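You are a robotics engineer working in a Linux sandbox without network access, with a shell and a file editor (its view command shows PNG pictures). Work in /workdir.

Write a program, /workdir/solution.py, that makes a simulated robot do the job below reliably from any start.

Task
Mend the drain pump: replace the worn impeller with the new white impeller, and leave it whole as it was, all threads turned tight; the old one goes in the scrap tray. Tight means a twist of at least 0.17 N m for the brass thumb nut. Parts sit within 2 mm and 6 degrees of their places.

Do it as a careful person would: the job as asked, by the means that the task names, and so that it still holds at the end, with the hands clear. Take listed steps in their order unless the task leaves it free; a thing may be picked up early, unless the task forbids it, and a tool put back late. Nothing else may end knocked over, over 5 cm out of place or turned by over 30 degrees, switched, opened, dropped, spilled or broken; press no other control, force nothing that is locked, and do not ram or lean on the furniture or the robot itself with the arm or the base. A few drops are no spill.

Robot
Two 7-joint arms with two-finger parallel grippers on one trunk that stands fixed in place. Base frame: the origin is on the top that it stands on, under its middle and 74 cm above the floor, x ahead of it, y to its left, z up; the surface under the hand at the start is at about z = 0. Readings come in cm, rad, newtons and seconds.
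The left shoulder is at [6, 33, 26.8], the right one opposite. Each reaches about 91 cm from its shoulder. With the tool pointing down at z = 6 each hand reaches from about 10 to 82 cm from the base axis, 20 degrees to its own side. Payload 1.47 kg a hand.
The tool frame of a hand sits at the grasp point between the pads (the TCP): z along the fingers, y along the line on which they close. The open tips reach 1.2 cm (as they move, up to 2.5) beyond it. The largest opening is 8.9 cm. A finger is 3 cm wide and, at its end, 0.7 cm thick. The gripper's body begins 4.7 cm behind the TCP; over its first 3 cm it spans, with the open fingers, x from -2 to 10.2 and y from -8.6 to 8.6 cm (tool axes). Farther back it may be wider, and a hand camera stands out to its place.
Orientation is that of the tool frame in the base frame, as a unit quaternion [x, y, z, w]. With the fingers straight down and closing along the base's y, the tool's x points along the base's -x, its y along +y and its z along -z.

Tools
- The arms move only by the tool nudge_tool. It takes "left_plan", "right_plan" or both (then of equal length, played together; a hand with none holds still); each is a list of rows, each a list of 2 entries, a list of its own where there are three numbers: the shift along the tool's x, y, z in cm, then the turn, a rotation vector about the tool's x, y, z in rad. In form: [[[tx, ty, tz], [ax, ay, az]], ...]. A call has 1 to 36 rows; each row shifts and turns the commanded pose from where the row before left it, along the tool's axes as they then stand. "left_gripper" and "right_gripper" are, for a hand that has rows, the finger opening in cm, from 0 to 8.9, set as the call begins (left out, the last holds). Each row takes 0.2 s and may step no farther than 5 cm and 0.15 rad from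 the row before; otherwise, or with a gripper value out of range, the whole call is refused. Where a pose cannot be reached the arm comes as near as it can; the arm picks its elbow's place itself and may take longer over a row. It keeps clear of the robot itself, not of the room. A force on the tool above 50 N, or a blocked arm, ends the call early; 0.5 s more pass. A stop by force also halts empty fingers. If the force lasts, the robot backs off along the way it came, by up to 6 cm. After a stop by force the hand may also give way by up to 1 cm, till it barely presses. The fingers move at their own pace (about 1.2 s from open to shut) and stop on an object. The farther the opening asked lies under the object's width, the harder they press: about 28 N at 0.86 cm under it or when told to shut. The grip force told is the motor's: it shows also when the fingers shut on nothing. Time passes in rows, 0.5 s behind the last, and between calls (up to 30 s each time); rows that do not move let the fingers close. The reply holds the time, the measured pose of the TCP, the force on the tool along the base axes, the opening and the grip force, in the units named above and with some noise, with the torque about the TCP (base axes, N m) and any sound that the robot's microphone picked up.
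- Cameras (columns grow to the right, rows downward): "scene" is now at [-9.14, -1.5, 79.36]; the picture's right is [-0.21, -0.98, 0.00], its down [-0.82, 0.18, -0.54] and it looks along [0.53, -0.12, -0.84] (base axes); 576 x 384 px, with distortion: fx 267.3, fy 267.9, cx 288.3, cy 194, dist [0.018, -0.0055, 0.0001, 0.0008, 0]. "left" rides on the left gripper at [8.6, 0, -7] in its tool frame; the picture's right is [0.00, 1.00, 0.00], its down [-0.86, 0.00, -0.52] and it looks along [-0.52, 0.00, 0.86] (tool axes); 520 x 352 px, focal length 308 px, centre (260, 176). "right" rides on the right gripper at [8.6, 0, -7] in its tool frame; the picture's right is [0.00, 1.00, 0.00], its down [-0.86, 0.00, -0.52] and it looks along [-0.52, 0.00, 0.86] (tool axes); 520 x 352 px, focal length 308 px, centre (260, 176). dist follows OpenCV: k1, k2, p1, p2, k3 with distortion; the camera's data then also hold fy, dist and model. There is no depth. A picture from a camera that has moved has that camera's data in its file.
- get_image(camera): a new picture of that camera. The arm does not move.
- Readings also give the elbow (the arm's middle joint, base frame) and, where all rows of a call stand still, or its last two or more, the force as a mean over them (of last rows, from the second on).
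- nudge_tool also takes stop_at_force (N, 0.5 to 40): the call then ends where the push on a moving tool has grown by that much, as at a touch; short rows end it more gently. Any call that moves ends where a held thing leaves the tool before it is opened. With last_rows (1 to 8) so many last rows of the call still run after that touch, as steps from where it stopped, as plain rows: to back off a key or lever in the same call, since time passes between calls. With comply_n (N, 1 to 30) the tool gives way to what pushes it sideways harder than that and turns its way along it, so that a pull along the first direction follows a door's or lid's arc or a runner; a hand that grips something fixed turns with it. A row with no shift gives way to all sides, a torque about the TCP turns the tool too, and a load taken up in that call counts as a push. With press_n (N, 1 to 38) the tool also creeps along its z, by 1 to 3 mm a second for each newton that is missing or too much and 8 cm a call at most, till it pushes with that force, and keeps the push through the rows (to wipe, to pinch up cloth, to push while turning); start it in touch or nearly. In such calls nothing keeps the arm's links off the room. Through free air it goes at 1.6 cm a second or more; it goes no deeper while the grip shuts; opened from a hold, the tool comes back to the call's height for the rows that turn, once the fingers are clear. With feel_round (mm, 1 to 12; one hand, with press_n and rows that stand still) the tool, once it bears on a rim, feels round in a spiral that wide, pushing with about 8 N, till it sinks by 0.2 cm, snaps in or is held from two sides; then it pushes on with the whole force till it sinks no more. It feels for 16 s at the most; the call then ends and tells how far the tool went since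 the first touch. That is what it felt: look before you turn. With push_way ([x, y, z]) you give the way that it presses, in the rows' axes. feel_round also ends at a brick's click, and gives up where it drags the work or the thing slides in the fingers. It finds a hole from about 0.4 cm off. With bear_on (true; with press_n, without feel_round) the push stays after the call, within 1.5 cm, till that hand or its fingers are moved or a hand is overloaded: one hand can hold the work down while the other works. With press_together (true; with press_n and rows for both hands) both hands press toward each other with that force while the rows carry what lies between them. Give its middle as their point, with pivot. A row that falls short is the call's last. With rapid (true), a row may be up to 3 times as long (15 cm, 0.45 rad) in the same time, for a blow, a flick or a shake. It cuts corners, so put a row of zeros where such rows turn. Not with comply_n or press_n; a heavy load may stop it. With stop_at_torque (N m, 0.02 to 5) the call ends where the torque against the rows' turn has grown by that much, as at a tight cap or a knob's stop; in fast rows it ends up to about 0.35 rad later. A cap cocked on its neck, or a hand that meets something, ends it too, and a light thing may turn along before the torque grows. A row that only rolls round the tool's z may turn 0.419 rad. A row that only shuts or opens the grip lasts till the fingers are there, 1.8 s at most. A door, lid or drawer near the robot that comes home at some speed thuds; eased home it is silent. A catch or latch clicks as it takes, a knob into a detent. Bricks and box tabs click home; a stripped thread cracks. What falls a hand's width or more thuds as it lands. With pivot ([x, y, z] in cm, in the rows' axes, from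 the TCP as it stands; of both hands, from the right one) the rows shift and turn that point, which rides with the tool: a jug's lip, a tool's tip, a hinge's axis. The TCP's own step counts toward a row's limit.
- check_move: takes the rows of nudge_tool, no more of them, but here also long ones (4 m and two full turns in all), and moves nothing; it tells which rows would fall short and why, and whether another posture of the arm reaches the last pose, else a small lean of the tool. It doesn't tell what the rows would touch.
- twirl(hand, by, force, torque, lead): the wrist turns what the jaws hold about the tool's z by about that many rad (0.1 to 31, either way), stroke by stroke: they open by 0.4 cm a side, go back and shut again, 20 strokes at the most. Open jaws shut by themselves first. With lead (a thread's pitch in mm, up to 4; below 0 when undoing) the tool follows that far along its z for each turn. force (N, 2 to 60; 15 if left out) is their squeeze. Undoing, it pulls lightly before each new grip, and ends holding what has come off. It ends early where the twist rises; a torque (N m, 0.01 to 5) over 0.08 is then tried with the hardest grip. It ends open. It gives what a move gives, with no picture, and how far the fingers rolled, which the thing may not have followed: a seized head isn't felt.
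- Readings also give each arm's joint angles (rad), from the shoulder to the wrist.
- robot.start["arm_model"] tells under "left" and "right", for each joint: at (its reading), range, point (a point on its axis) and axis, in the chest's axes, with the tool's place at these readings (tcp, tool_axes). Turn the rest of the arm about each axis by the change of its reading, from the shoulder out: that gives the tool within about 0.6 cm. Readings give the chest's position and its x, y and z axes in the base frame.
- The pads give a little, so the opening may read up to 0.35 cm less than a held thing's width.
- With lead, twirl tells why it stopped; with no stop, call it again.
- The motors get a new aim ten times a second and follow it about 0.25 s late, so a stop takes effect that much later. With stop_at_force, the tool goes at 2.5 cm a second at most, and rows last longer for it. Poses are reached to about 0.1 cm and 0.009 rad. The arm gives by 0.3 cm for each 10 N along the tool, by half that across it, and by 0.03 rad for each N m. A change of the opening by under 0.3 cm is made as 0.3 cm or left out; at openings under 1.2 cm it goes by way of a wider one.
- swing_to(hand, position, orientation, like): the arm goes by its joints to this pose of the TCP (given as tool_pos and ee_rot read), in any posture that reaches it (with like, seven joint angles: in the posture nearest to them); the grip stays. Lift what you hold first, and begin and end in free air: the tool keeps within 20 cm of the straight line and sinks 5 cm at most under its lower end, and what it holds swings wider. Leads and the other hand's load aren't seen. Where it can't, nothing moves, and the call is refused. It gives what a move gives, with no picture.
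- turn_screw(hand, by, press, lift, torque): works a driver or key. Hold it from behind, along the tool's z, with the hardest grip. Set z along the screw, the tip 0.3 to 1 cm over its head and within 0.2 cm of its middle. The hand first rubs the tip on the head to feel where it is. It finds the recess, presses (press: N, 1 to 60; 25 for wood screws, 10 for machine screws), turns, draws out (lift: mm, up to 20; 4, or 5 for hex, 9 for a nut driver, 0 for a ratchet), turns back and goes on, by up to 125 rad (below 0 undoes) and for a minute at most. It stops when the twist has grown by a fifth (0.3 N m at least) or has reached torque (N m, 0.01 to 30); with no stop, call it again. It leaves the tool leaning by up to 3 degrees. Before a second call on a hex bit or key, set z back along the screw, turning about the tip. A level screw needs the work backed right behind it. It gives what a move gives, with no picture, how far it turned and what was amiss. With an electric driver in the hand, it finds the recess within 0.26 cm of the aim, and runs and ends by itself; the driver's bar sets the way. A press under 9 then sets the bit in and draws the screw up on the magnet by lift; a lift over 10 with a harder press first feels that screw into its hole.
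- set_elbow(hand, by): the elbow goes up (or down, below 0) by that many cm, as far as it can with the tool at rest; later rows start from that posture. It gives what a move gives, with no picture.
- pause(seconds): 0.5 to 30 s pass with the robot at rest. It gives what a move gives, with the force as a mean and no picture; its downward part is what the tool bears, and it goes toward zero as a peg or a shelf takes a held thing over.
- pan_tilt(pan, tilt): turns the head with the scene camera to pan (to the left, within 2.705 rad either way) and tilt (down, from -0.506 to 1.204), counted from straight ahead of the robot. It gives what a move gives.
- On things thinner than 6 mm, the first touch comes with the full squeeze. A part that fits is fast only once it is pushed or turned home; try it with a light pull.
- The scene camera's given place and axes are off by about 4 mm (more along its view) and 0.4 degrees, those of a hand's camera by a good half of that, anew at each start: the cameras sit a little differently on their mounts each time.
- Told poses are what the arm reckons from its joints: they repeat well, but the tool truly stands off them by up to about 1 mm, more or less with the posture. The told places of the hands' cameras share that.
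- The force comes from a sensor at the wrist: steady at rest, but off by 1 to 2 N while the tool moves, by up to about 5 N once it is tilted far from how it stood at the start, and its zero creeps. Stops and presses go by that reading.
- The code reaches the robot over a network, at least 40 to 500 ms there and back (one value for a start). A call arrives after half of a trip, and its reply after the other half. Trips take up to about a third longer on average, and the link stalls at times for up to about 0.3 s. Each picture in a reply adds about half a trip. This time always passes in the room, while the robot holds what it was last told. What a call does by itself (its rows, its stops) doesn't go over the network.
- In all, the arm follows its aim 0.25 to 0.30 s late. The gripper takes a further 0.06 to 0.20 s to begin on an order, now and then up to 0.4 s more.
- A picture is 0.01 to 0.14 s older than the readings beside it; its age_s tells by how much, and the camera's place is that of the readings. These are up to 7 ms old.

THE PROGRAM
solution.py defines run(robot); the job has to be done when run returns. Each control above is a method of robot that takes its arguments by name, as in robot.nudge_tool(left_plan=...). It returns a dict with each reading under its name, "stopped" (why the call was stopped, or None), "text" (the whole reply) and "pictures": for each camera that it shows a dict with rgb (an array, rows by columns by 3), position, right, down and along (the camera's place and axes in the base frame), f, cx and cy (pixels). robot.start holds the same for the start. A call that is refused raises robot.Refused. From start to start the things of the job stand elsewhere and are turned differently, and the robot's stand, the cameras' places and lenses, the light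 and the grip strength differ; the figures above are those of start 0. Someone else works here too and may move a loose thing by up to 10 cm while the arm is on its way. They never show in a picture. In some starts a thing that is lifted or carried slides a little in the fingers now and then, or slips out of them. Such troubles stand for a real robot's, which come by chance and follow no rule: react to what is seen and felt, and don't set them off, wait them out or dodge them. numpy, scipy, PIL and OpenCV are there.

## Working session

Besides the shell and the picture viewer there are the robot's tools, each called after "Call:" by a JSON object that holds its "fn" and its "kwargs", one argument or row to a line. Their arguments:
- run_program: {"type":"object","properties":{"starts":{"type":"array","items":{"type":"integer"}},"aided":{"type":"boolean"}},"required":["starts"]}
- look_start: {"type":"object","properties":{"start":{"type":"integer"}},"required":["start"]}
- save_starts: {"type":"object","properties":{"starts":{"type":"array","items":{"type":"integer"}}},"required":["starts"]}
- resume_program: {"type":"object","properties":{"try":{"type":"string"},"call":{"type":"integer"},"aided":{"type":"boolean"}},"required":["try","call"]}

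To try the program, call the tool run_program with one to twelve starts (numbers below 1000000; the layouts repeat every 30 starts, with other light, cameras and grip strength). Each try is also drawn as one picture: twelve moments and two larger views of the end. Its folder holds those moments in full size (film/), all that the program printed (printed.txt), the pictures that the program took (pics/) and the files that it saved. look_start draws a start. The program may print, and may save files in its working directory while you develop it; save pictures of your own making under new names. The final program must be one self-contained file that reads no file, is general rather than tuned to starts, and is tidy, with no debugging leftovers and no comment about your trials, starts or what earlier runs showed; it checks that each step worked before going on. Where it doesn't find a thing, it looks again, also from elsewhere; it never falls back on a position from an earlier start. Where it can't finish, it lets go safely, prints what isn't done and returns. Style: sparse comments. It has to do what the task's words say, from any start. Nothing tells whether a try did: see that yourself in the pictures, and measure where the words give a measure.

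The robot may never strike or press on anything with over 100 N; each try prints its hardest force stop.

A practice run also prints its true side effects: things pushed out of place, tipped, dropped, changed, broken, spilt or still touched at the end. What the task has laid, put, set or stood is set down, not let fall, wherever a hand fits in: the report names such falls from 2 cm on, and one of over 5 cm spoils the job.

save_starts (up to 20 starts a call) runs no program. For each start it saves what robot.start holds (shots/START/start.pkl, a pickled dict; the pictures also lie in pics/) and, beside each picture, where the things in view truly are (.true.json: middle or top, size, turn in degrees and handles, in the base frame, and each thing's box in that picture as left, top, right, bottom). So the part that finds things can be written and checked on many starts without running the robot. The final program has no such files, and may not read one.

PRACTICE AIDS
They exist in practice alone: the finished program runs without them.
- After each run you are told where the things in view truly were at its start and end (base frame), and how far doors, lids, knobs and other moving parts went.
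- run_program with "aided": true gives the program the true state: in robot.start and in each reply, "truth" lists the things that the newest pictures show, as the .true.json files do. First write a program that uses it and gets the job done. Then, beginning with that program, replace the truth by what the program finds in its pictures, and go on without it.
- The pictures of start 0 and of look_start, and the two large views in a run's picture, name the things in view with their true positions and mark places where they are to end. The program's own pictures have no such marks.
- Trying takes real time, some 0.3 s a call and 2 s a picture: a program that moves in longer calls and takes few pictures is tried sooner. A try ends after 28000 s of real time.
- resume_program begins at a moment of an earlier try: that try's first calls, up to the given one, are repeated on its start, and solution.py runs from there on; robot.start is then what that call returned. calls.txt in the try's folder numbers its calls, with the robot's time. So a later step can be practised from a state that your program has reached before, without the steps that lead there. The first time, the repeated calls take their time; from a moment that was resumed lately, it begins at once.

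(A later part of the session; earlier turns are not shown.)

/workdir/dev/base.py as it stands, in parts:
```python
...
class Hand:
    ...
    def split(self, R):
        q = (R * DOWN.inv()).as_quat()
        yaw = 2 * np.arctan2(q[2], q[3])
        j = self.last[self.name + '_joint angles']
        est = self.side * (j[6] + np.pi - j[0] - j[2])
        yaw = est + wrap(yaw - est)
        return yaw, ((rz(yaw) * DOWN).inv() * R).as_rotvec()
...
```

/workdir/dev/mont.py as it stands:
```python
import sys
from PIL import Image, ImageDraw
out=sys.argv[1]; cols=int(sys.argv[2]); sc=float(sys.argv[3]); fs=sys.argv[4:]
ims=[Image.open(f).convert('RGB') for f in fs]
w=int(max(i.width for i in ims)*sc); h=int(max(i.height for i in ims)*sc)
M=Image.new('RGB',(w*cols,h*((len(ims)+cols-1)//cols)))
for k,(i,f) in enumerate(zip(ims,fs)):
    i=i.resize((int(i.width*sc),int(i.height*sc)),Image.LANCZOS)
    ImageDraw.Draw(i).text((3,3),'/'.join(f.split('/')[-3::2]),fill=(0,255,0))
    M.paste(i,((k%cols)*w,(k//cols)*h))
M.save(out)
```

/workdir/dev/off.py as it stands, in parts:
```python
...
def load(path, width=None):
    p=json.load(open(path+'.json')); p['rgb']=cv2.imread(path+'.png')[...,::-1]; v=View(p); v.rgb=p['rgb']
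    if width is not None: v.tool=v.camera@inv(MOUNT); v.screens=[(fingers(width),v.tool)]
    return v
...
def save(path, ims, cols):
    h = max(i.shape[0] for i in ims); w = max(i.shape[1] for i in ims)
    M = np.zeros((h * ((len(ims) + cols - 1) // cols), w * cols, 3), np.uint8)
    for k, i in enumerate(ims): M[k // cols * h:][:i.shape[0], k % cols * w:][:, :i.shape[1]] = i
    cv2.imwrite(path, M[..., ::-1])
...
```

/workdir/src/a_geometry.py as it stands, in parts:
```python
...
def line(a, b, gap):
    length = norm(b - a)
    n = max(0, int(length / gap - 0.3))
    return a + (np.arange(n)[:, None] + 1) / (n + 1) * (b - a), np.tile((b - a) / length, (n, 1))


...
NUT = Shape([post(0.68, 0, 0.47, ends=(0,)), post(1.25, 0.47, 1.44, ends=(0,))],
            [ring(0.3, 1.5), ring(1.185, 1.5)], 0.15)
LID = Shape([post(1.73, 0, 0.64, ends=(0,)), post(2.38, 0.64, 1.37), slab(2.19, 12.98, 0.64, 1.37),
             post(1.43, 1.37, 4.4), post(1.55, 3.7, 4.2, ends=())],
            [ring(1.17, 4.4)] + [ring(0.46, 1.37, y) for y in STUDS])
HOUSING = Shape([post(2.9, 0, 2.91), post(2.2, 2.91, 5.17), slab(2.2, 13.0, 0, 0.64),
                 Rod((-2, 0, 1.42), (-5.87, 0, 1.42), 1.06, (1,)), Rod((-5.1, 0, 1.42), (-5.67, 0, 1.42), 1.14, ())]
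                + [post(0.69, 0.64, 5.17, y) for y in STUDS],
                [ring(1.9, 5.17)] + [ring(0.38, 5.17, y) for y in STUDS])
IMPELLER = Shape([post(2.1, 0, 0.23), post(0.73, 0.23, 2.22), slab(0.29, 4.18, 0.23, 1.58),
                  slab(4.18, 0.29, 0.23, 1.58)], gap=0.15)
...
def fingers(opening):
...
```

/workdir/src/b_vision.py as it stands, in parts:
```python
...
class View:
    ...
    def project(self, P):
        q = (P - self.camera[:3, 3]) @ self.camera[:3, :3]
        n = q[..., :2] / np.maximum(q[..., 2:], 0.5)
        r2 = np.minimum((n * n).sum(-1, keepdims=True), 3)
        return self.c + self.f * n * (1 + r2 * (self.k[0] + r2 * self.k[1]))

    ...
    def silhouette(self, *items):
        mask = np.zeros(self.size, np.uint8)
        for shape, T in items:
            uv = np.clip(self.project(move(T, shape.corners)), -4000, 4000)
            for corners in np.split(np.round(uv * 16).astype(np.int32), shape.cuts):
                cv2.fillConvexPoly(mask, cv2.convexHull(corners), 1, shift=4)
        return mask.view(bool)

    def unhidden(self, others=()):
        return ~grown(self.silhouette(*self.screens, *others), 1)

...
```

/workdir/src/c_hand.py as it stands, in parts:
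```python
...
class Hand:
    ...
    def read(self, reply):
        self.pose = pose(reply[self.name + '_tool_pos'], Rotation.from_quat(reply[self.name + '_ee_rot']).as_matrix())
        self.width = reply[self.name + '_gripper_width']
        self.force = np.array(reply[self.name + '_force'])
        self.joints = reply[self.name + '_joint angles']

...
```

Call:
{"fn": "run_program", "kwargs": {
  "starts": [2,4,15,7,0,1,3,5,9,11,18,22],
  "aided": true
}}

```text
start 2: the program ran to its end; ended at 16 s after 8 calls; force stops 0; side effects: none; picture: runs/023_start2/film.png
truly, at the start (base frame, cm): white impeller middle [22.6, 33.6, 1.2], turned 84.0 degrees; pump housing middle [30.3, -10.0, 9.4], turned -90.0 degrees; inlet lid middle [31.8, -10.0, 13.6], turned -90.0 degrees; brass thumb nut middle [31.8, -4.6, 13.5], turned -90.0 degrees; brass thumb nut middle [31.8, -15.4, 13.5], turned -90.0 degrees; scrap tray inside top [26.3, -41.7, 0.3], turned -70.0 degrees; leaflet middle [53.0, -0.5, 13.3], turned -86.0 degrees; scrap tray middle [26.3, -41.7, 1.4], turned -70.0 degrees
truly, at the end (base frame, cm): pump housing middle [30.3, -10.0, 9.4], turned -90.0 degrees; inlet lid middle [31.8, -10.0, 13.6], turned -90.0 degrees; brass thumb nut middle [31.8, -4.6, 13.5], turned -90.0 degrees; brass thumb nut middle [31.8, -15.4, 13.5], turned -90.0 degrees

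start 4: the program ran to its end; ended at 17 s after 8 calls; force stops 0; side effects: none; picture: runs/023_start4/film.png
truly, at the start (base frame, cm): white impeller middle [30.7, 17.6, 1.2], turned 127.0 degrees; pump housing middle [30.3, 5.0, 9.4], turned -90.0 degrees; inlet lid middle [31.8, 5.0, 13.6], turned -90.0 degrees; brass thumb nut middle [31.8, 10.4, 13.5], turned -90.0 degrees; brass thumb nut middle [31.8, -0.4, 13.5], turned -90.0 degrees; scrap tray inside top [34.1, -25.3, 0.3], turned -112.0 degrees; scrap tray middle [34.1, -25.3, 1.4], turned -112.0 degrees; leaflet middle [63.1, 7.0, 13.3], turned -90.0 degrees
truly, at the end (base frame, cm): white impeller middle [30.7, 17.6, 1.2], turned 127.0 degrees; pump housing middle [30.3, 5.0, 9.4], turned -90.0 degrees; inlet lid middle [31.8, 5.0, 13.6], turned -90.0 degrees; brass thumb nut middle [31.8, 10.4, 13.5], turned -90.0 degrees; brass thumb nut middle [31.8, -0.4, 13.5], turned -90.0 degrees

start 15: the program ran to its end; ended at 17 s after 8 calls; force stops 0; side effects: none; picture: runs/023_start15/film.png
truly, at the start (base frame, cm): white impeller middle [11.9, 14.3, 1.2], turned -126.0 degrees; pump housing middle [20.3, 0.0, 9.4], turned -90.0 degrees; inlet lid middle [21.8, 0.0, 13.6], turned -90.0 degrees; brass thumb nut middle [21.8, 5.4, 13.5], turned -90.0 degrees; brass thumb nut middle [21.8, -5.4, 13.5], turned -90.0 degrees; scrap tray inside top [32.4, -30.9, 0.3], turned -115.0 degrees; leaflet middle [45.7, 0.0, 13.3], turned -88.0 degrees; scrap tray middle [32.4, -30.9, 1.4], turned -115.0 degrees
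truly, at the end (base frame, cm):

start 7: the program ran to its end; ended at 17 s after 8 calls; force stops 0; side effects: none; picture: runs/023_start7/film.png
truly, at the start (base frame, cm): white impeller middle [41.1, -4.3, 1.2], turned -165.0 degrees; pump housing middle [30.3, -5.0, 9.4], turned -90.0 degrees; inlet lid middle [31.8, -5.0, 13.6], turned -90.0 degrees; brass thumb nut middle [31.8, 0.4, 13.5], turned -90.0 degrees; brass thumb nut middle [31.8, -10.4, 13.5], turned -90.0 degrees; scrap tray inside top [27.9, -26.9, 0.3], turned -76.0 degrees; scrap tray middle [27.9, -26.9, 1.4], turned -76.0 degrees
truly, at the end (base frame, cm): white impeller middle [41.1, -4.3, 1.2], turned -165.0 degrees

start 0: the program ran to its end; ended at 20 s after 8 calls; force stops 0; side effects: none; picture: runs/023_start0/film.png
truly, at the start (base frame, cm): white impeller middle [52.2, 5.6, 1.2], turned 81.0 degrees; pump housing middle [35.3, -10.0, 9.4], turned -90.0 degrees; inlet lid middle [36.8, -10.0, 13.6], turned -90.0 degrees; brass thumb nut middle [36.8, -4.6, 13.5], turned -90.0 degrees; brass thumb nut middle [36.8, -15.4, 13.5], turned -90.0 degrees; scrap tray middle [32.1, -39.8, 1.4], turned -91.0 degrees; leaflet middle [61.3, -22.8, 13.3], turned -95.0 degrees
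truly, at the end (base frame, cm): white impeller middle [52.2, 5.6, 1.2], turned 81.0 degrees; pump housing middle [35.3, -10.0, 9.4], turned -90.0 degrees; inlet lid middle [36.8, -10.0, 13.6], turned -90.0 degrees; brass thumb nut middle [36.8, -4.6, 13.5], turned -90.0 degrees; brass thumb nut middle [36.8, -15.4, 13.5], turned -90.0 degrees

start 1: the program ran to its end; ended at 18 s after 8 calls; force stops 0; side effects: none; picture: runs/023_start1/film.png
truly, at the start (base frame, cm): white impeller middle [23.6, 12.8, 1.2], turned 99.0 degrees; pump housing middle [35.3, -5.0, 9.4], turned -90.0 degrees; inlet lid middle [36.8, -5.0, 13.6], turned -90.0 degrees; brass thumb nut middle [36.8, 0.4, 13.5], turned -90.0 degrees; brass thumb nut middle [36.8, -10.4, 13.5], turned -90.0 degrees; scrap tray inside top [35.7, -38.3, 0.3], turned -57.0 degrees; scrap tray middle [35.7, -38.3, 1.4], turned -57.0 degrees; leaflet middle [66.6, 6.5, 13.3], turned -89.0 degrees
truly, at the end (base frame, cm): pump housing middle [35.3, -5.0, 9.4], turned -90.0 degrees; inlet lid middle [36.8, -5.0, 13.6], turned -90.0 degrees; brass thumb nut middle [36.8, 0.4, 13.5], turned -90.0 degrees; brass thumb nut middle [36.8, -10.4, 13.5], turned -90.0 degrees

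start 3: the program ran to its end; ended at 16 s after 8 calls; force stops 0; side effects: none; picture: runs/023_start3/film.png
truly, at the start (base frame, cm): white impeller middle [31.9, 24.1, 1.2], turned 70.0 degrees; pump housing middle [35.3, 5.0, 9.4], turned -90.0 degrees; inlet lid middle [36.8, 5.0, 13.6], turned -90.0 degrees; brass thumb nut middle [36.8, 10.4, 13.5], turned -90.0 degrees; brass thumb nut middle [36.8, -0.4, 13.5], turned -90.0 degrees; scrap tray inside top [26.2, -21.4, 0.3], turned -120.0 degrees; leaflet middle [60.3, 14.8, 13.3], turned -107.0 degrees; scrap tray middle [26.2, -21.4, 1.4], turned -120.0 degrees
truly, at the end (base frame, cm): white impeller middle [31.9, 24.1, 1.2], turned 70.0 degrees; pump housing middle [35.3, 5.0, 9.4], turned -90.0 degrees; inlet lid middle [36.8, 5.0, 13.6], turned -90.0 degrees; brass thumb nut middle [36.8, 10.4, 13.5], turned -90.0 degrees; brass thumb nut middle [36.8, -0.4, 13.5], turned -90.0 degrees

start 5: the program ran to its end; ended at 17 s after 8 calls; force stops 0; side effects: none; picture: runs/023_start5/film.png
truly, at the start (base frame, cm): white impeller middle [24.7, -4.1, 1.2], turned -154.0 degrees; pump housing middle [35.3, 0.0, 9.4], turned -90.0 degrees; inlet lid middle [36.8, 0.0, 13.6], turned -90.0 degrees; brass thumb nut middle [36.8, 5.4, 13.5], turned -90.0 degrees; brass thumb nut middle [36.8, -5.4, 13.5], turned -90.0 degrees; scrap tray inside top [37.0, -31.3, 0.3], turned -78.0 degrees; leaflet middle [58.8, 1.8, 13.3], turned -105.0 degrees; scrap tray middle [37.0, -31.3, 1.4], turned -78.0 degrees
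truly, at the end (base frame, cm): pump housing middle [35.3, 0.0, 9.4], turned -90.0 degrees; inlet lid middle [36.8, 0.0, 13.6], turned -90.0 degrees; brass thumb nut middle [36.8, 5.4, 13.5], turned -90.0 degrees; brass thumb nut middle [36.8, -5.4, 13.5], turned -90.0 degrees

start 9: the program ran to its end; ended at 16 s after 8 calls; force stops 0; side effects: none; picture: runs/023_start9/film.png
truly, at the start (base frame, cm): white impeller middle [30.9, 15.8, 1.2], turned -106.0 degrees; pump housing middle [35.3, 0.0, 9.4], turned -90.0 degrees; inlet lid middle [36.8, 0.0, 13.6], turned -90.0 degrees; brass thumb nut middle [36.8, 5.4, 13.5], turned -90.0 degrees; brass thumb nut middle [36.8, -5.4, 13.5], turned -90.0 degrees; scrap tray inside top [30.0, -33.1, 0.3], turned -100.0 degrees; leaflet middle [56.4, 1.3, 13.3], turned -76.0 degrees
truly, at the end (base frame, cm): white impeller middle [30.9, 15.8, 1.2], turned -106.0 degrees; pump housing middle [35.3, 0.0, 9.4], turned -90.0 degrees; inlet lid middle [36.8, 0.0, 13.6], turned -90.0 degrees; brass thumb nut middle [36.8, 5.4, 13.5], turned -90.0 degrees; brass thumb nut middle [36.8, -5.4, 13.5], turned -90.0 degrees

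start 11: the program ran to its end; ended at 19 s after 8 calls; force stops 0; side effects: none; picture: runs/023_start11/film.png
truly, at the start (base frame, cm): white impeller middle [32.5, 10.2, 1.2], turned -28.0 degrees; pump housing middle [35.3, -5.0, 9.4], turned -90.0 degrees; inlet lid middle [36.8, -5.0, 13.6], turned -90.0 degrees; brass thumb nut middle [36.8, 0.4, 13.5], turned -90.0 degrees; brass thumb nut middle [36.8, -10.4, 13.5], turned -90.0 degrees; scrap tray inside top [39.4, -42.7, 0.3], turned -56.0 degrees; leaflet middle [64.2, -1.2, 13.3], turned -82.0 degrees; scrap tray middle [39.4, -42.7, 1.4], turned -56.0 degrees
truly, at the end (base frame, cm): white impeller middle [32.5, 10.2, 1.2], turned -28.0 degrees; pump housing middle [35.3, -5.0, 9.4], turned -90.0 degrees; inlet lid middle [36.8, -5.0, 13.6], turned -90.0 degrees; brass thumb nut middle [36.8, 0.4, 13.5], turned -90.0 degrees; brass thumb nut middle [36.8, -10.4, 13.5], turned -90.0 degrees

start 18: the program ran to its end; ended at 17 s after 8 calls; force stops 0; side effects: none; picture: runs/023_start18/film.png
truly, at the start (base frame, cm): white impeller middle [21.6, 13.3, 1.2], turned 48.0 degrees; pump housing middle [30.3, 5.0, 9.4], turned -90.0 degrees; inlet lid middle [31.8, 5.0, 13.6], turned -90.0 degrees; brass thumb nut middle [31.8, 10.4, 13.5], turned -90.0 degrees; brass thumb nut middle [31.8, -0.4, 13.5], turned -90.0 degrees; scrap tray inside top [24.0, -23.7, 0.3], turned -80.0 degrees; leaflet middle [53.5, 14.1, 13.3], turned -99.0 degrees
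truly, at the end (base frame, cm): pump housing middle [30.3, 5.0, 9.4], turned -90.0 degrees; inlet lid middle [31.8, 5.0, 13.6], turned -90.0 degrees; brass thumb nut middle [31.8, 10.4, 13.5], turned -90.0 degrees; brass thumb nut middle [31.8, -0.4, 13.5], turned -90.0 degrees

start 22: the program ran to its end; ended at 16 s after 8 calls; force stops 0; side effects: none; picture: runs/023_start22/film.png
truly, at the start (base frame, cm): white impeller middle [30.3, 0.3, 1.2], turned -138.0 degrees; pump housing middle [35.3, -10.0, 9.4], turned -90.0 degrees; inlet lid middle [36.8, -10.0, 13.6], turned -90.0 degrees; brass thumb nut middle [36.8, -4.6, 13.5], turned -90.0 degrees; brass thumb nut middle [36.8, -15.4, 13.5], turned -90.0 degrees; scrap tray inside top [31.7, -34.3, 0.3], turned -77.0 degrees; leaflet middle [56.1, 2.5, 13.3], turned -76.0 degrees; scrap tray middle [31.7, -34.3, 1.4], turned -77.0 degrees
truly, at the end (base frame, cm): white impeller middle [30.3, 0.3, 1.2], turned -138.0 degrees; pump housing middle [35.3, -10.0, 9.4], turned -90.0 degrees; inlet lid middle [36.8, -10.0, 13.6], turned -90.0 degrees; brass thumb nut middle [36.8, -4.6, 13.5], turned -90.0 degrees; brass thumb nut middle [36.8, -15.4, 13.5], turned -90.0 degrees
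```

```bash
cd /workdir && ls runs/023_start2/pics; python3 dev/mont.py v/a.png 3 0.8 $(for s in 2 4 15 7; do ls runs/023_start$s/pics/*scene.png | tail -3; done)
```

```text
000_left.json
000_left.png
000_right.json
000_right.png
000_scene.json
000_scene.png
006_scene.json
006_scene.png
008_scene.json
008_scene.png
010_scene.json
010_scene.png
```

View /workdir/v/a.png

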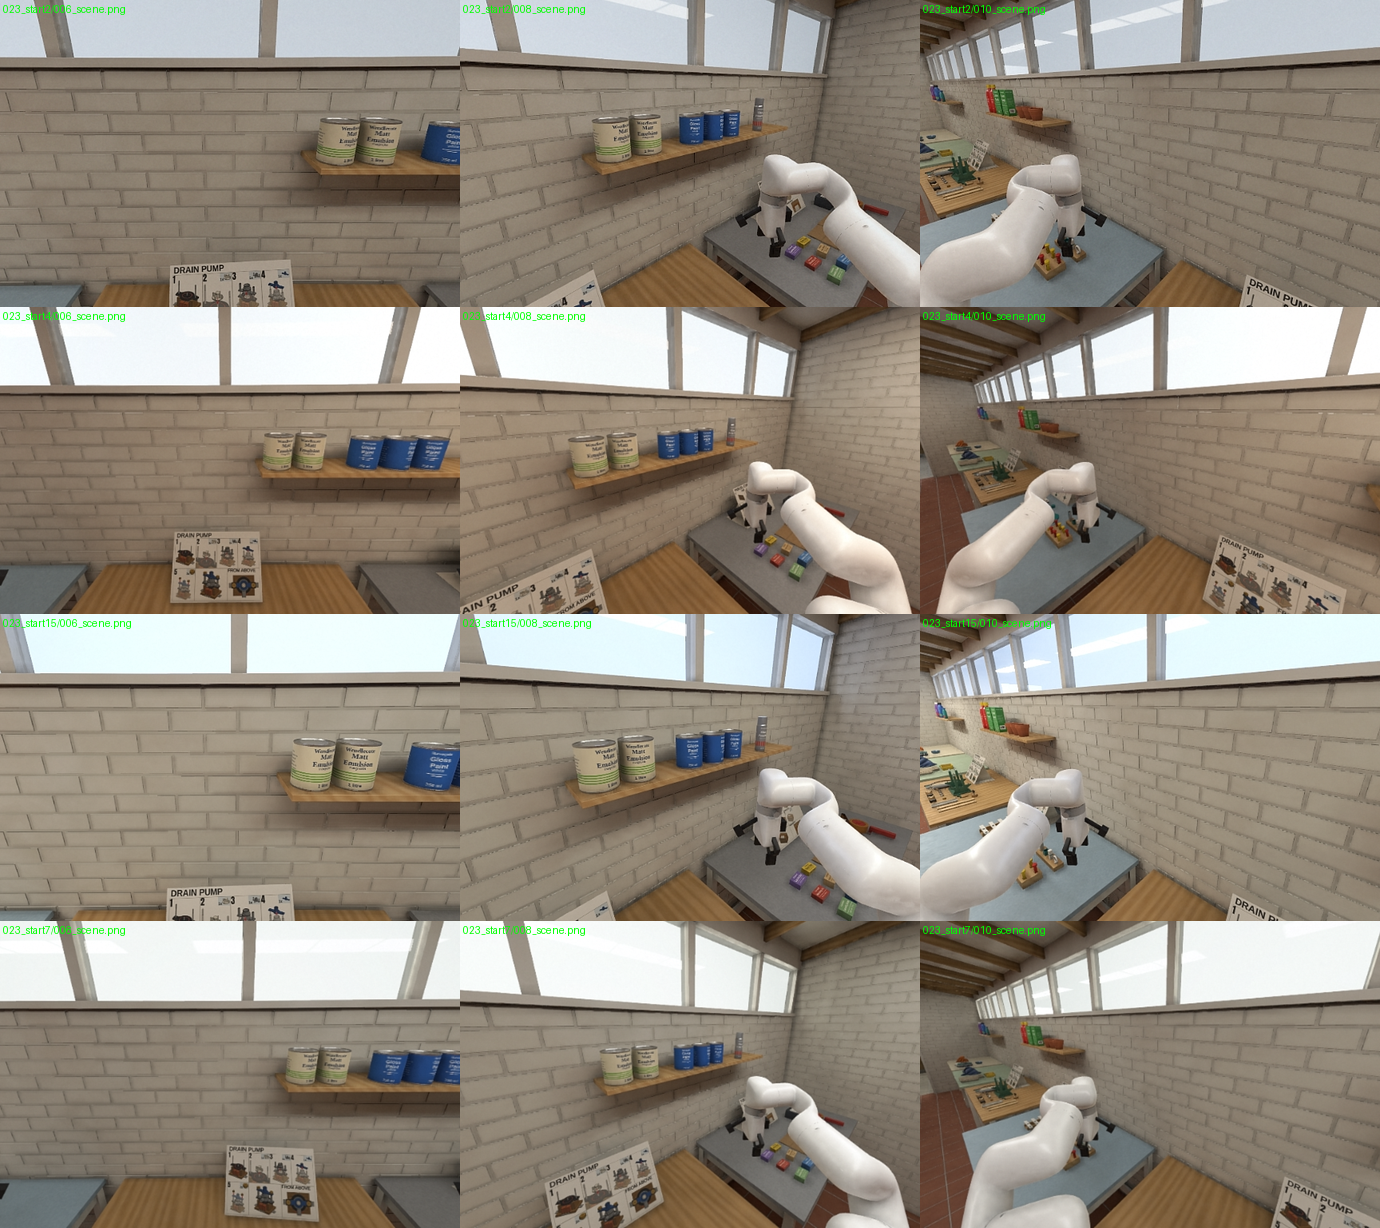

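```bash
cd /workdir && cat > dev/t6.py <<'EOF'
exec(open('/workdir/dev/off.py').read())
import pickle
ims=[]
for s in (2,4,15,7,0,22):
    v=load(f'runs/023_start{s}/pics/006_scene')
    print(s, v.f, v.camera[:3,3])
    im=cv2.resize(np.ascontiguousarray(v.rgb[120:384,300:576]),None,fx=2,fy=2,interpolation=cv2.INTER_CUBIC)
    for u in range(300,576,25): cv2.line(im,((u-300)*2,0),((u-300)*2,8),(0,255,0)); cv2.putText(im,str(u),((u-300)*2,20),0,0.35,(0,255,0))
    for u in range(125,384,25): cv2.line(im,(0,(u-120)*2),(8,(u-120)*2),(0,255,0)); cv2.putText(im,str(u),(10,(u-120)*2+4),0,0.35,(0,255,0))
    ims.append(im)
save('v/a.png',ims,3)
print(pickle.load(open('runs/023_start2/arm.pkl','rb')))
EOF
python3 dev/t6.py
```

```text
2 [282.8 283.4] [-6.55 -0.   85.41]
4 [223.5 224.1] [-6.54e+00 -1.00e-02  8.54e+01]
15 [267.1 267.7] [-6.540e+00 -2.000e-02  8.538e+01]
7 [220.5 221. ] [-6.550e+00  2.000e-02  8.537e+01]
0 [267.3 267.9] [-6.55e+00 -1.00e-02  8.54e+01]
22 [273.8 274.4] [-6.550e+00 -1.000e-02  8.538e+01]
{'left': {'at': [0.62553, -0.14573, 0.08378, 1.9539, 0.01222, 1.33378, -2.43508], 'range': [[-3.05433, 3.05433], [-2.02458, 2.05949], [-3.05433, 3.05433], [-0.05236, 3.15905], [-3.05433, 3.05433], [-1.65806, 3.10669], [-3.05433, 3.05433]], 'point': [[6.0, 33.0, 0.0], [6.0, 33.0, 0.0], [2.55, 35.49, 28.99], [6.49, 32.1, 29.75], [33.16, 9.27, 29.21], [33.16, 9.27, 29.21], [38.94, 4.35, 19.5]], 'axis': [[0.0, 0.0, -1.0], [0.5855, 0.8107, 0.0], [0.1177, -0.085, -0.9894], [0.6506, 0.7594, 0.0121], [-0.7399, 0.6301, 0.2357], [0.6484, 0.7613, 0.0003], [0.0005, -0.0008, 1.0]], 'slides': [False, False, False, False, False, False, False], 'tcp': [38.93, 4.36, 4.52], 'tool_axes': [[-1.0, -0.001, 0.0005], [-0.001, 1.0, 0.0008], [-0.0005, 0.0008, -1.0]]}, 'right': {'at': [1.31947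, -0.82222, -0.67387, 2.0642, -0.48485, 1.7551, -2.41571], 'range': [[-3.05433, 3.05433], [-2.02458, 2.05949], [-3.05433, 3.05433], [-0.05236, 3.15905], [-3.05433, 3.05433], [-1.65806, 3.10669], [-3.05433, 3.05433]], 'point': [[6.0, -33.0, 0.0], [6.0, -33.0, 0.0], [0.66, -53.79, 19.95], [4.53, -51.9, 22.95], [31.17, -33.05, 35.93], [31.17, -33.05, 35.93], [36.85, -28.03, 26.22]], 'axis': [[0.0, 0.0, 1.0], [-0.9686, 0.2486, 0.0], [-0.1821, -0.7096, 0.6806], [-0.6513, 0.6057, 0.4572], [0.7351, 0.6531, 0.1819], [-0.664, 0.7477, -0.0012], [-0.0002, -0.0018, -1.0]], 'slides': [False, False, False, False, False, False, False], 'tcp': [36.84, -28.05, 11.24], 'tool_axes': [[-1.0, -0.0003, 0.0002], [-0.0003, 1.0, -0.0018], [-0.0002, -0.0018, -1.0]]}}
```

View /workdir/v/a.png

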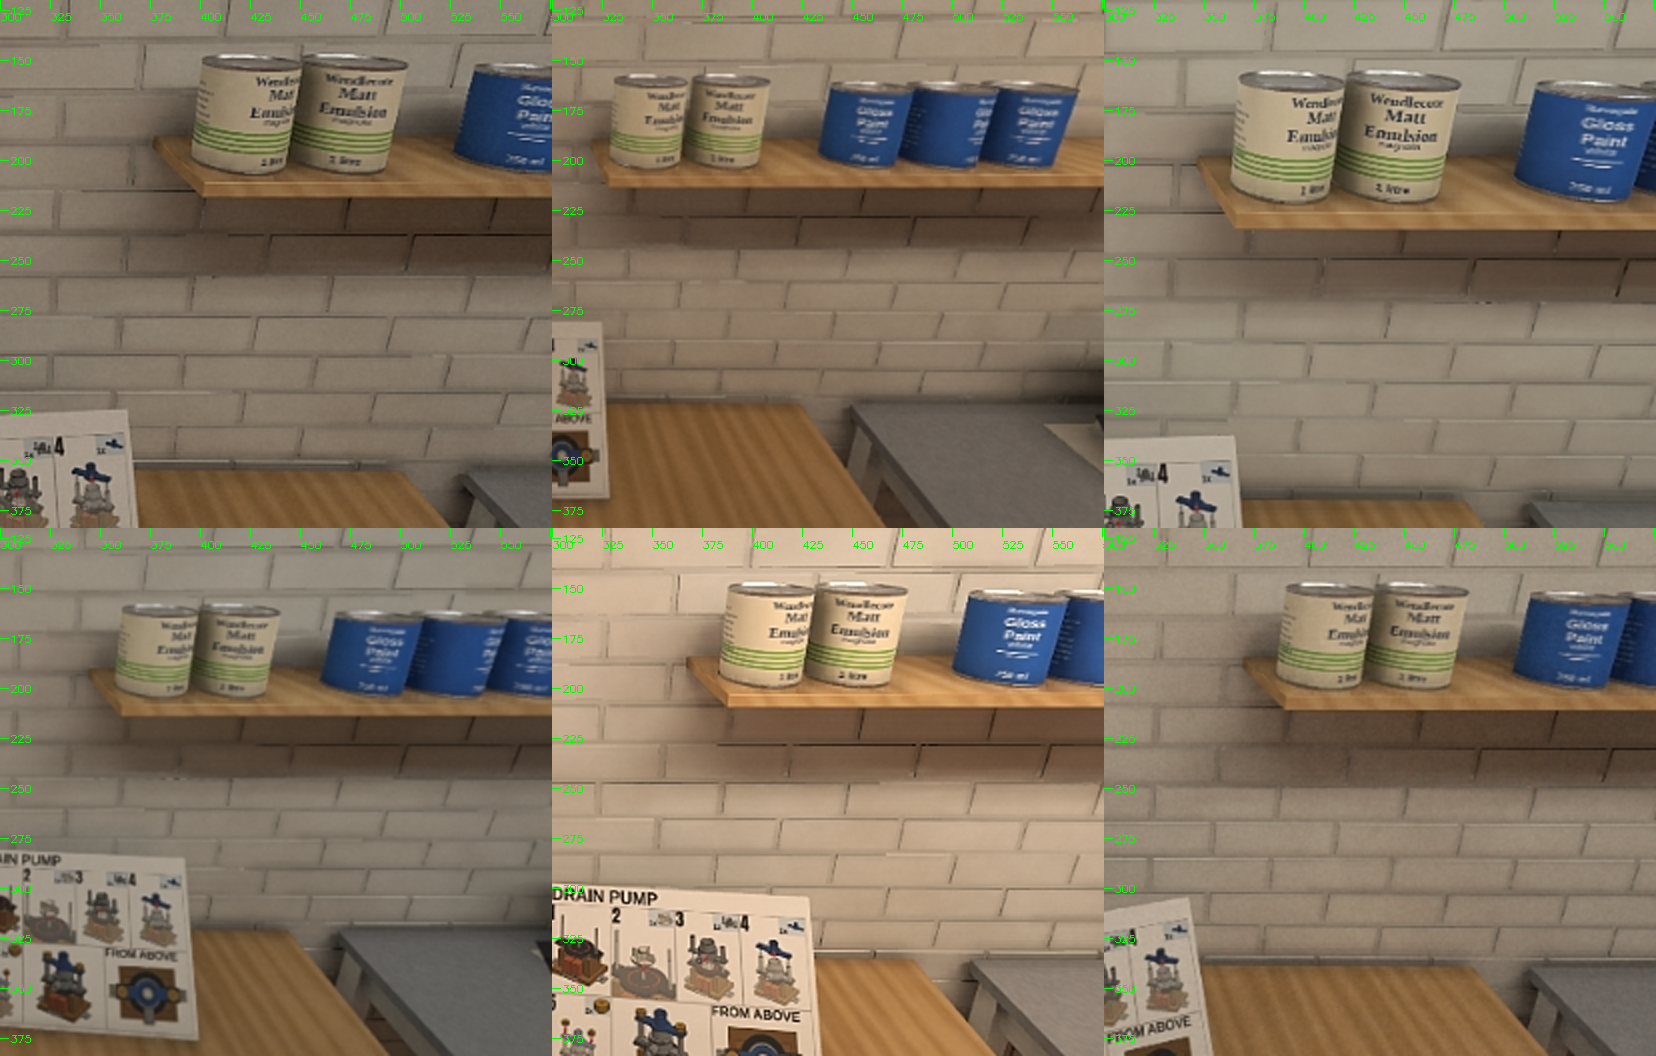

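```bash
cd /workdir && cat > dev/t6.py <<'EOF'
exec(open('/workdir/dev/off.py').read())
from scipy.optimize import least_squares
pump={2:(31.8,-10),4:(31.8,5),15:(21.8,0),7:(31.8,-5),0:(36.8,-10),22:(36.8,-10)}
V={s:load(f'runs/023_start{s}/pics/006_scene') for s in pump}
for name,px in (('front-left-bottom',{2:(401.5,218.5),4:(329,213),15:(366,234),7:(361.5,213.5),0:(388,209),22:(391,210)}),
           ('back-left-top',{2:(376.5,188.5),4:(320,190),15:(347,198),7:(344.5,190.5),0:(367.5,184),22:(370,184.5)}),
           ('table back right',{2:(504,355),4:(426,322.5),15:(481,370),7:(438,321),0:(483,336),22:(487,339)})):
    r=least_squares(lambda p: np.concatenate([V[s].project(p+[*pump[s],0])-px[s] for s in px]),[30,-20,50])
    print(name,r.x.round(1),abs(r.fun).max().round(1))
EOF
python3 dev/t6.py; grep -n "!!\|blocked\|leant\|50 N\|force on the tool" runs/022_start7/trace.txt | cut -c1-330 | tail -22
```

```text
front-left-bottom [ 25.3 -17.5  59.4] 1.3
back-left-top [ 45.9 -17.6  60.9] 1.2
table back right [ 43.8 -68.2  -1.8] 6.6
445:#216 nudge l n9 {'stop_at_force': 8} t688 p[31.77, 0.46, 16.2] y1.96 l[-0.0, 0.0] F[0.5, 0.5, 0.9] w2.48 g27.9 j7 -0.302 stopped in row 8 (left hand): the force on the tool changed by as much as was asked; the commanded pose now lies on the row's line, as far along as the tool got
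488:!! fetch: the second thumb nut has moved [([31.8, 0.4, 13.6], 91.0, 0, [12.8, 14.3]), ([28.4, 3.9, 0.8], -90.0, 0, [0.0, 1.5])]
527:!! approach: the right arm did not get to its goal [([31.8, 0.4, 13.6], 91.0, 0, [12.8, 14.3]), ([28.4, 3.9, 0.8], -90.0, 0, [0.0, 1.5])]
534:!! approach: the right arm did not get to its goal [([31.8, 0.4, 13.6], 91.0, 0, [12.8, 14.3]), ([28.4, 3.9, 0.8], -90.0, 0, [0.0, 1.5])]
556:#288 nudge r n36 {'right_gripper': 7.0} t1000 p[52.13, -35.92, 41.81] y-1.07 l[0.01, 0.0] F[-0.6, 0.0, 0.3] w6.99 g0.1 j7 -2.133 the right wrist leant on something, up to 51 N | hardest press of base, trunk or arm so far: 50 N | stops so far: 1 | stopped in row 26 (right hand): the arm was blocked (hand on something outside)
557:!! approach: the right arm did not get to its goal [([31.8, 0.4, 13.6], 91.0, 0, [12.8, 14.3]), ([28.4, 3.9, 0.8], -90.0, 0, [0.0, 1.5])]
559:#289 nudge r n1 {'right_gripper': 6.99} t1000 p[52.12, -35.9, 41.81] y-1.07 l[0.01, 0.0] F[-0.4, 0.2, 0.4] w6.99 g0.1 j7 -2.135 the right wrist leant on something, up to 20 N | hardest press of base, trunk or arm so far: 50 N | stops so far: 1
560:#290 nudge r n9 {'stop_at_force': 15} t1001 p[51.88, -35.91, 41.92] y-1.07 l[0.02, 0.01] F[-0.5, -0.2, -0.2] w6.99 g0.1 j7 -2.135 the right wrist leant on something, up to 48 N | hardest press of base, trunk or arm so far: 50 N | stops so far: 2 | stopped in row 2 (right hand): the arm was blocked; the commanded pose is now 
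563:#291 nudge r n20 {'right_gripper': 7.0} t1006 p[28.32, 3.85, 30.14] y0.13 l[-0.0, 0.0] F[-0.6, 0.2, 0.3] w6.99 g0.1 j7 -2.241 hardest press of base, trunk or arm so far: 50 N | stops so far: 2
566:#293 nudge r n13 {'right_gripper': 7.0} t1009 p[28.31, 3.85, 30.03] y-1.18 l[-0.0, 0.0] F[-0.5, 0.1, 0.5] w6.99 g0.1 j7 -0.932 hardest press of base, trunk or arm so far: 50 N | stops so far: 2
569:#295 nudge r n12 {'right_gripper': 7.0} t1012 p[28.32, 3.86, 29.99] y3.81 l[0.0, 0.0] F[-0.3, 0.0, 0.0] w6.99 g0.1 j7 0.344 hardest press of base, trunk or arm so far: 50 N | stops so far: 2
572:#297 nudge r n13 {'right_gripper': 7.0} t1016 p[28.34, 3.83, 30.03] y2.51 l[0.0, 0.0] F[0.0, -0.1, 0.7] w6.99 g0.0 j7 1.628 hardest press of base, trunk or arm so far: 50 N | stops so far: 2
575:#299 nudge r n33  t1023 p[22.13, -64.01, 38.14] y4.08 l[-0.0, 0.0] F[-0.4, 0.0, 0.2] w6.99 g0.1 j7 -1.365 hardest press of base, trunk or arm so far: 50 N | stops so far: 2
579:#302 nudge r n36 {'right_gripper': 7.0} t1030 p[52.15, -35.84, 41.93] y-1.08 l[0.01, 0.0] F[-0.4, 0.1, 0.5] w6.99 g0.1 j7 -1.934 the right wrist leant on something, up to 23 N | hardest press of base, trunk or arm so far: 50 N | stops so far: 3, the hardest at 50 N | stopped in row 25 (right hand): the force on the tool pass
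580:!! approach: the right arm did not get to its goal [([31.8, 0.4, 13.6], 91.0, 0, [12.8, 14.3]), ([28.4, 3.9, 0.8], -90.0, 0, [0.0, 1.5])]
582:#303 nudge r n1 {'right_gripper': 6.99} t1031 p[52.17, -35.82, 41.93] y-1.08 l[0.01, 0.0] F[-0.6, 0.0, 0.3] w6.99 g0.1 j7 -1.934 the right wrist leant on something, up to 19 N | hardest press of base, trunk or arm so far: 50 N | stops so far: 3, the hardest at 50 N
583:#304 nudge r n9 {'stop_at_force': 15} t1032 p[51.76, -35.83, 42.04] y-1.08 l[0.02, 0.01] F[-0.5, -0.3, 0.3] w6.99 g0.0 j7 -1.936 the right wrist leant on something, up to 56 N | hardest press of base, trunk or arm so far: 55 N | stops so far: 4, the hardest at 50 N | stopped in row 2 (right hand): the arm was blocked (hand o
586:#305 nudge r n20 {'right_gripper': 7.0} t1033 p[51.72, -35.82, 42.05] y-1.07 l[0.02, 0.01] F[-0.4, 0.1, 0.7] w6.99 g0.0 j7 -1.937 the right wrist leant on something, up to 55 N | hardest press of base, trunk or arm so far: 55 N | stops so far: 5, the hardest at 50 N | stopped in row 3 (right hand): the arm was blocked (hand 
587:!! approach: the right arm did not get to its goal [([31.8, 0.4, 13.6], 91.0, 0, [12.8, 14.3]), ([28.4, 3.9, 0.8], -90.0, 0, [0.0, 1.5])]
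589:#306 nudge r n1 {'right_gripper': 6.99} t1034 p[51.73, -35.83, 42.05] y-1.07 l[0.02, 0.01] F[-0.2, 0.1, 0.5] w6.99 g0.1 j7 -1.937 the right wrist leant on something, up to 16 N | hardest press of base, trunk or arm so far: 55 N | stops so far: 5, the hardest at 50 N
590:#307 nudge r n9 {'stop_at_force': 15} t1036 p[51.91, -35.86, 44.77] y-1.07 l[0.01, 0.0] F[-3.9, 0.1, -0.3] w6.99 g0.1 j7 -1.932 the right wrist leant on something, up to 21 N | hardest press of base, trunk or arm so far: 55 N | stops so far: 5, the hardest at 50 N | stopped in row 5 (right hand): the force on the tool change
593:#308 nudge r n19  t1040 p[21.72, -63.97, 38.43] y4.08 l[0.02, -0.01] F[-0.4, 0.1, 0.0] w6.99 g0.0 j7 -1.384 hardest press of base, trunk or arm so far: 55 N | stops so far: 5, the hardest at 50 N
```

```bash
cd /workdir && sed -n 478,500p runs/022_start7/trace.txt | cut -c1-260; echo ----; for s in 3 9 15 18 22; do echo start $s; grep -n -B4 -m1 "^!!" runs/022_start$s/trace.txt | cut -c1-260; done
```

```text
#242 get_image {'camera': 'left'}
   sightings second thumb nut ['[24.14, 9.94, 0.0] yaw 0.0 tilt 0.0']
     refine 0.67 [24.1, 9.92, 0.0] yaw -0.0 tilt 0.0 moved [-0.04, -0.02, 0.0]
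   recognised second thumb nut [24.1, 9.92, 0.0] yaw -90.2 tilt 0.0 [([31.8, 0.4, 13.6], 91.0, 0, [12.8, 14.3]), ([24.1, 9.9, 0.8], -90.0, 0, [0.0, 1.5])]
#243 nudge l n4  t908 p[24.14, 9.85, 5.86] y0.78 l[-0.0, -0.0] F[0.6, 1.0, 0.1] w3.66 g0.0 j7 -1.407 
#244 nudge l n8 {'stop_at_force': 6} t910 p[24.13, 9.89, 2.82] y0.78 l[-0.0, -0.0] F[0.9, 1.1, -0.1] w3.66 g0.0 j7 -1.426 
#245 get_image {'camera': 'left'}
   sightings second thumb nut ['[28.29, 3.85, 0.0] yaw -5.2 tilt 0.0']
     refine 0.70 [28.31, 3.85, 0.0] yaw -5.2 tilt 0.0 moved [0.02, 0.01, 0.0]
   recognised second thumb nut [28.31, 3.85, 0.0] yaw -90.2 tilt 0.0 [([31.8, 0.4, 13.6], 91.0, 0, [12.8, 14.3]), ([28.4, 3.9, 0.8], -90.0, 0, [0.0, 1.5])]
!! fetch: the second thumb nut has moved [([31.8, 0.4, 13.6], 91.0, 0, [12.8, 14.3]), ([28.4, 3.9, 0.8], -90.0, 0, [0.0, 1.5])]
Trying again: the second thumb nut has moved.
#246 nudge l n1 {'left_gripper': 3.7} t911 p[24.14, 9.88, 2.83] y0.78 l[-0.0, -0.0] F[0.9, 0.9, 0.0] w3.66 g0.0 j7 -1.426 
#247 nudge l n9 {'stop_at_force': 15} t915 p[24.1, 9.92, 10.87] y0.78 l[0.0, -0.0] F[0.7, 0.8, -0.1] w3.66 g0.0 j7 -1.403 
== fetch second thumb nut
== approach second thumb nut
#249 nudge l n3 {'left_gripper': 3.7} t916 p[24.13, 9.92, 8.82] y0.78 l[-0.0, -0.0] F[0.8, 0.8, 0.1] w3.66 g0.1 j7 -1.407 
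#250 get_image {'camera': 'left'}
   sightings second thumb nut ['[28.35, 3.87, 0.0] yaw -3.4 tilt 0.0']
     refine 0.63 [28.32, 3.85, 0.0] yaw -3.4 tilt 0.0 moved [-0.03, -0.02, 0.0]
   recognised second thumb nut [28.32, 3.85, 0.0] yaw -90.2 tilt 0.0 [([31.8, 0.4, 13.6], 91.0, 0, [12.8, 14.3]), ([28.4, 3.9, 0.8], -90.0, 0, [0.0, 1.5])]
#251 nudge l n11 {'left_gripper': 7.0} t919 p[24.07, 9.98, 30.09] y-0.00 l[-0.0, -0.0] F[0.9, 0.9, -0.2] w6.99 g0.0 j7 -2.086 
#252 get_image {'camera': 'left'}
----
start 3
30-#17 nudge l n12 {'left_gripper': 3.7} t38 p[36.79, 10.29, 21.59] y3.91 l[0.0, -0.0] F[0.0, -0.2, -0.2] w3.66 g0.2 j7 1.524 
31-#18 get_image {'camera': 'left'}
32-     refine 0.62 [36.78, 10.35, 12.81] yaw -0.4 tilt 0.0 moved [-0.04, -0.02, 0.0]
33-   recognised first thumb nut None [([36.8, 10.4, 13.5], -90.0, 0, [12.8, 14.3]), ([36.8, -0.4, 13.5], -90.0, 0, [12.8, 14.3])]
34:!! approach: the first thumb nut cannot be made out on its seat [([36.8, 10.4, 13.5], -90.0, 0, [12.8, 14.3]), ([36.8, -0.4, 13.5], -90.0, 0, [12.8, 14.3])]
start 9
78-#43 nudge l n14 {'left_gripper': 3.7} t285 p[36.85, -5.39, 21.52] y3.93 l[0.0, 0.0] F[0.2, -0.8, 0.5] w3.65 g0.0 j7 1.719 
79-#44 get_image {'camera': 'left'}
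80-     refine 0.80 [36.83, -5.37, 12.81] yaw -0.1 tilt 0.0 moved [0.03, 0.02, 0.0]
81-   recognised second thumb nut None [([20.0, 6.0, 0.8], 159.0, 0, [0.0, 1.5]), ([36.8, -5.4, 13.5], -90.0, 0, [12.8, 14.3])]
82:!! approach: the second thumb nut cannot be made out on its seat [([20.0, 6.0, 0.8], 159.0, 0, [0.0, 1.5]), ([36.8, -5.4, 13.5], -90.0, 0, [12.8, 14.3])]
start 15
41-#26 nudge r n26 {'right_gripper': 3.7} t74 p[21.85, 5.4, 21.51] y3.93 l[0.0, -0.0] F[-0.4, -0.2, 0.0] w3.67 g0.1 j7 0.321 
42-#27 get_image {'camera': 'right'}
43-     refine 0.67 [21.8, 5.42, 12.8] yaw -0.2 tilt 0.0 moved [-0.03, 0.03, 0.0]
44-   recognised first thumb nut None [([21.8, 5.4, 13.5], -90.0, 0, [12.8, 14.3]), ([21.8, -5.4, 13.5], -90.0, 0, [12.8, 14.3])]
45:!! approach: the first thumb nut cannot be made out on its seat [([21.8, 5.4, 13.5], -90.0, 0, [12.8, 14.3]), ([21.8, -5.4, 13.5], -90.0, 0, [12.8, 14.3])]
start 18
215-#112 nudge l n8 {'stop_at_force': 6} t595 p[31.83, 4.93, 9.33] y1.57 l[0.0, -0.0] F[0.2, -0.1, -0.7] w5.39 g0.1 j7 -0.738 
216-#113 get_image {'camera': 'left'}
217-     refine 0.64 [31.79, 4.95, 6.78] yaw 0.8 tilt 0.0 moved [-0.05, 0.0, -0.01]
218-   recognised worn impeller None [([31.8, 5.0, 8.0], -90.0, 0, [6.8, 9.1])]
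219:!! fetch: the worn impeller has moved [([31.8, 5.0, 8.0], -90.0, 0, [6.8, 9.1])]
start 22
204-#103 nudge r n8 {'stop_at_force': 6} t604 p[36.84, -10.05, 9.39] y4.71 l[-0.0, -0.0] F[0.8, -0.9, -1.0] w5.27 g0.0 j7 -0.927 
205-#104 get_image {'camera': 'right'}
206-     refine 0.58 [36.79, -10.08, 6.8] yaw -1.1 tilt 0.0 moved [-0.03, -0.03, -0.0]
207-   recognised worn impeller None [([36.8, -10.0, 8.0], -90.0, 0, [6.8, 9.1])]
208:!! fetch: the worn impeller has moved [([36.8, -10.0, 8.0], -90.0, 0, [6.8, 9.1])]
```

```bash
cd /workdir && cat > dev/t7.py <<'EOF'
exec(open('/workdir/dev/off.py').read())
import pickle
def views(run):
    V=pickle.load(open(f'runs/{run}/views.pkl','rb'))
    files=[f[:-5] for f in sorted(glob.glob(f'runs/{run}/pics/*.json'),key=lambda f:int(f.split('/')[-1].split('_')[0])) if 'scene' not in f and '/000_' not in f]
    out={}
    for d,f in zip(V,files):
        out[d['n']]=(d,f)
    return out
def get(d,f):
    v=load(f); v.tool=d['tool']; v.camera=d['camera']; v.screens=[(fingers(d['width']),v.tool)]; return v
def firstfail(run):
    L=open(f'runs/{run}/trace.txt').read().split('\n'); out=[]
    for i,l in enumerate(L):
        if l.startswith('   recognised') and ' None ' in l:
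            j=i
            while 'get_image' not in L[j]: j-=1
            out.append((int(L[j].split()[0][1:]), l.split('recognised ')[1].split(' None')[0]))
    return out
SH={'nut':NUT,'impeller':IMPELLER,'lid':LID,'housing':HOUSING}
if __name__=='__main__':
  ims=[]
  for s in (3,9,15,7,18,22,2,0):
    run=f'022_start{s}'; W=views(run)
    for n,name in firstfail(run)[:2]:
        d,f=W[n]; v=get(d,f); T=d['things'][name]; sh=SH[name.split()[-1]]
        if T is None: continue
        own=v.silhouette((sh,T))&v.unhidden()
        print(s,n,name,f,np.percentile(v.chroma[:,own],[10,50,90],axis=1).T.round(2).tolist() if own.any() else None)
        c=v.project(T[:3,3]); ims.append(cv2.getRectSubPix(cv2.resize(np.ascontiguousarray(v.rgb),None,fx=1.5,fy=1.5),(330,300),tuple(map(float,c*1.5))))
  save('v/a.png',ims,5)
EOF
python3 dev/t7.py
```

```text
3 18 first thumb nut runs/022_start3/pics/023_left [[-0.32, -0.31, 0.17], [-0.43, 0.36, 0.39], [-0.59, 0.47, 0.48]]
3 23 first thumb nut runs/022_start3/pics/029_left [[-0.3, -0.29, 0.17], [-0.39, 0.37, 0.39], [-0.56, 0.47, 0.48]]
9 44 second thumb nut runs/022_start9/pics/055_left [[-0.25, -0.24, 0.06], [-0.29, 0.25, 0.29], [-0.62, 0.53, 0.54]]
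9 49 second thumb nut runs/022_start9/pics/060_left [[-0.24, -0.23, 0.06], [-0.27, 0.26, 0.29], [-0.61, 0.53, 0.54]]
15 27 first thumb nut runs/022_start15/pics/036_right [[-0.27, -0.26, 0.16], [-0.38, 0.27, 0.31], [-0.44, 0.54, 0.56]]
15 32 first thumb nut runs/022_start15/pics/042_right [[-0.27, -0.26, 0.13], [-0.33, 0.27, 0.31], [-0.43, 0.54, 0.56]]
7 104 worn impeller runs/022_start7/pics/121_left [[-0.2, -0.07, -0.0], [0.07, 0.24, 0.39], [-1.15, -0.5, 0.18]]
7 112 worn impeller runs/022_start7/pics/130_left [[-0.2, -0.08, -0.0], [0.07, 0.25, 0.39], [-1.14, -0.52, 0.19]]
18 113 worn impeller runs/022_start18/pics/129_left [[-0.2, -0.07, 0.0], [0.07, 0.23, 0.38], [-1.12, -0.49, 0.21]]
18 121 worn impeller runs/022_start18/pics/138_left [[-0.21, -0.07, -0.0], [0.07, 0.23, 0.38], [-1.1, -0.45, 0.18]]
22 104 worn impeller runs/022_start22/pics/121_right [[-0.22, -0.06, 0.01], [0.06, 0.23, 0.39], [-1.23, -0.58, 0.19]]
22 112 worn impeller runs/022_start22/pics/129_right [[-0.22, -0.06, 0.01], [0.06, 0.23, 0.39], [-1.22, -0.52, 0.18]]
```

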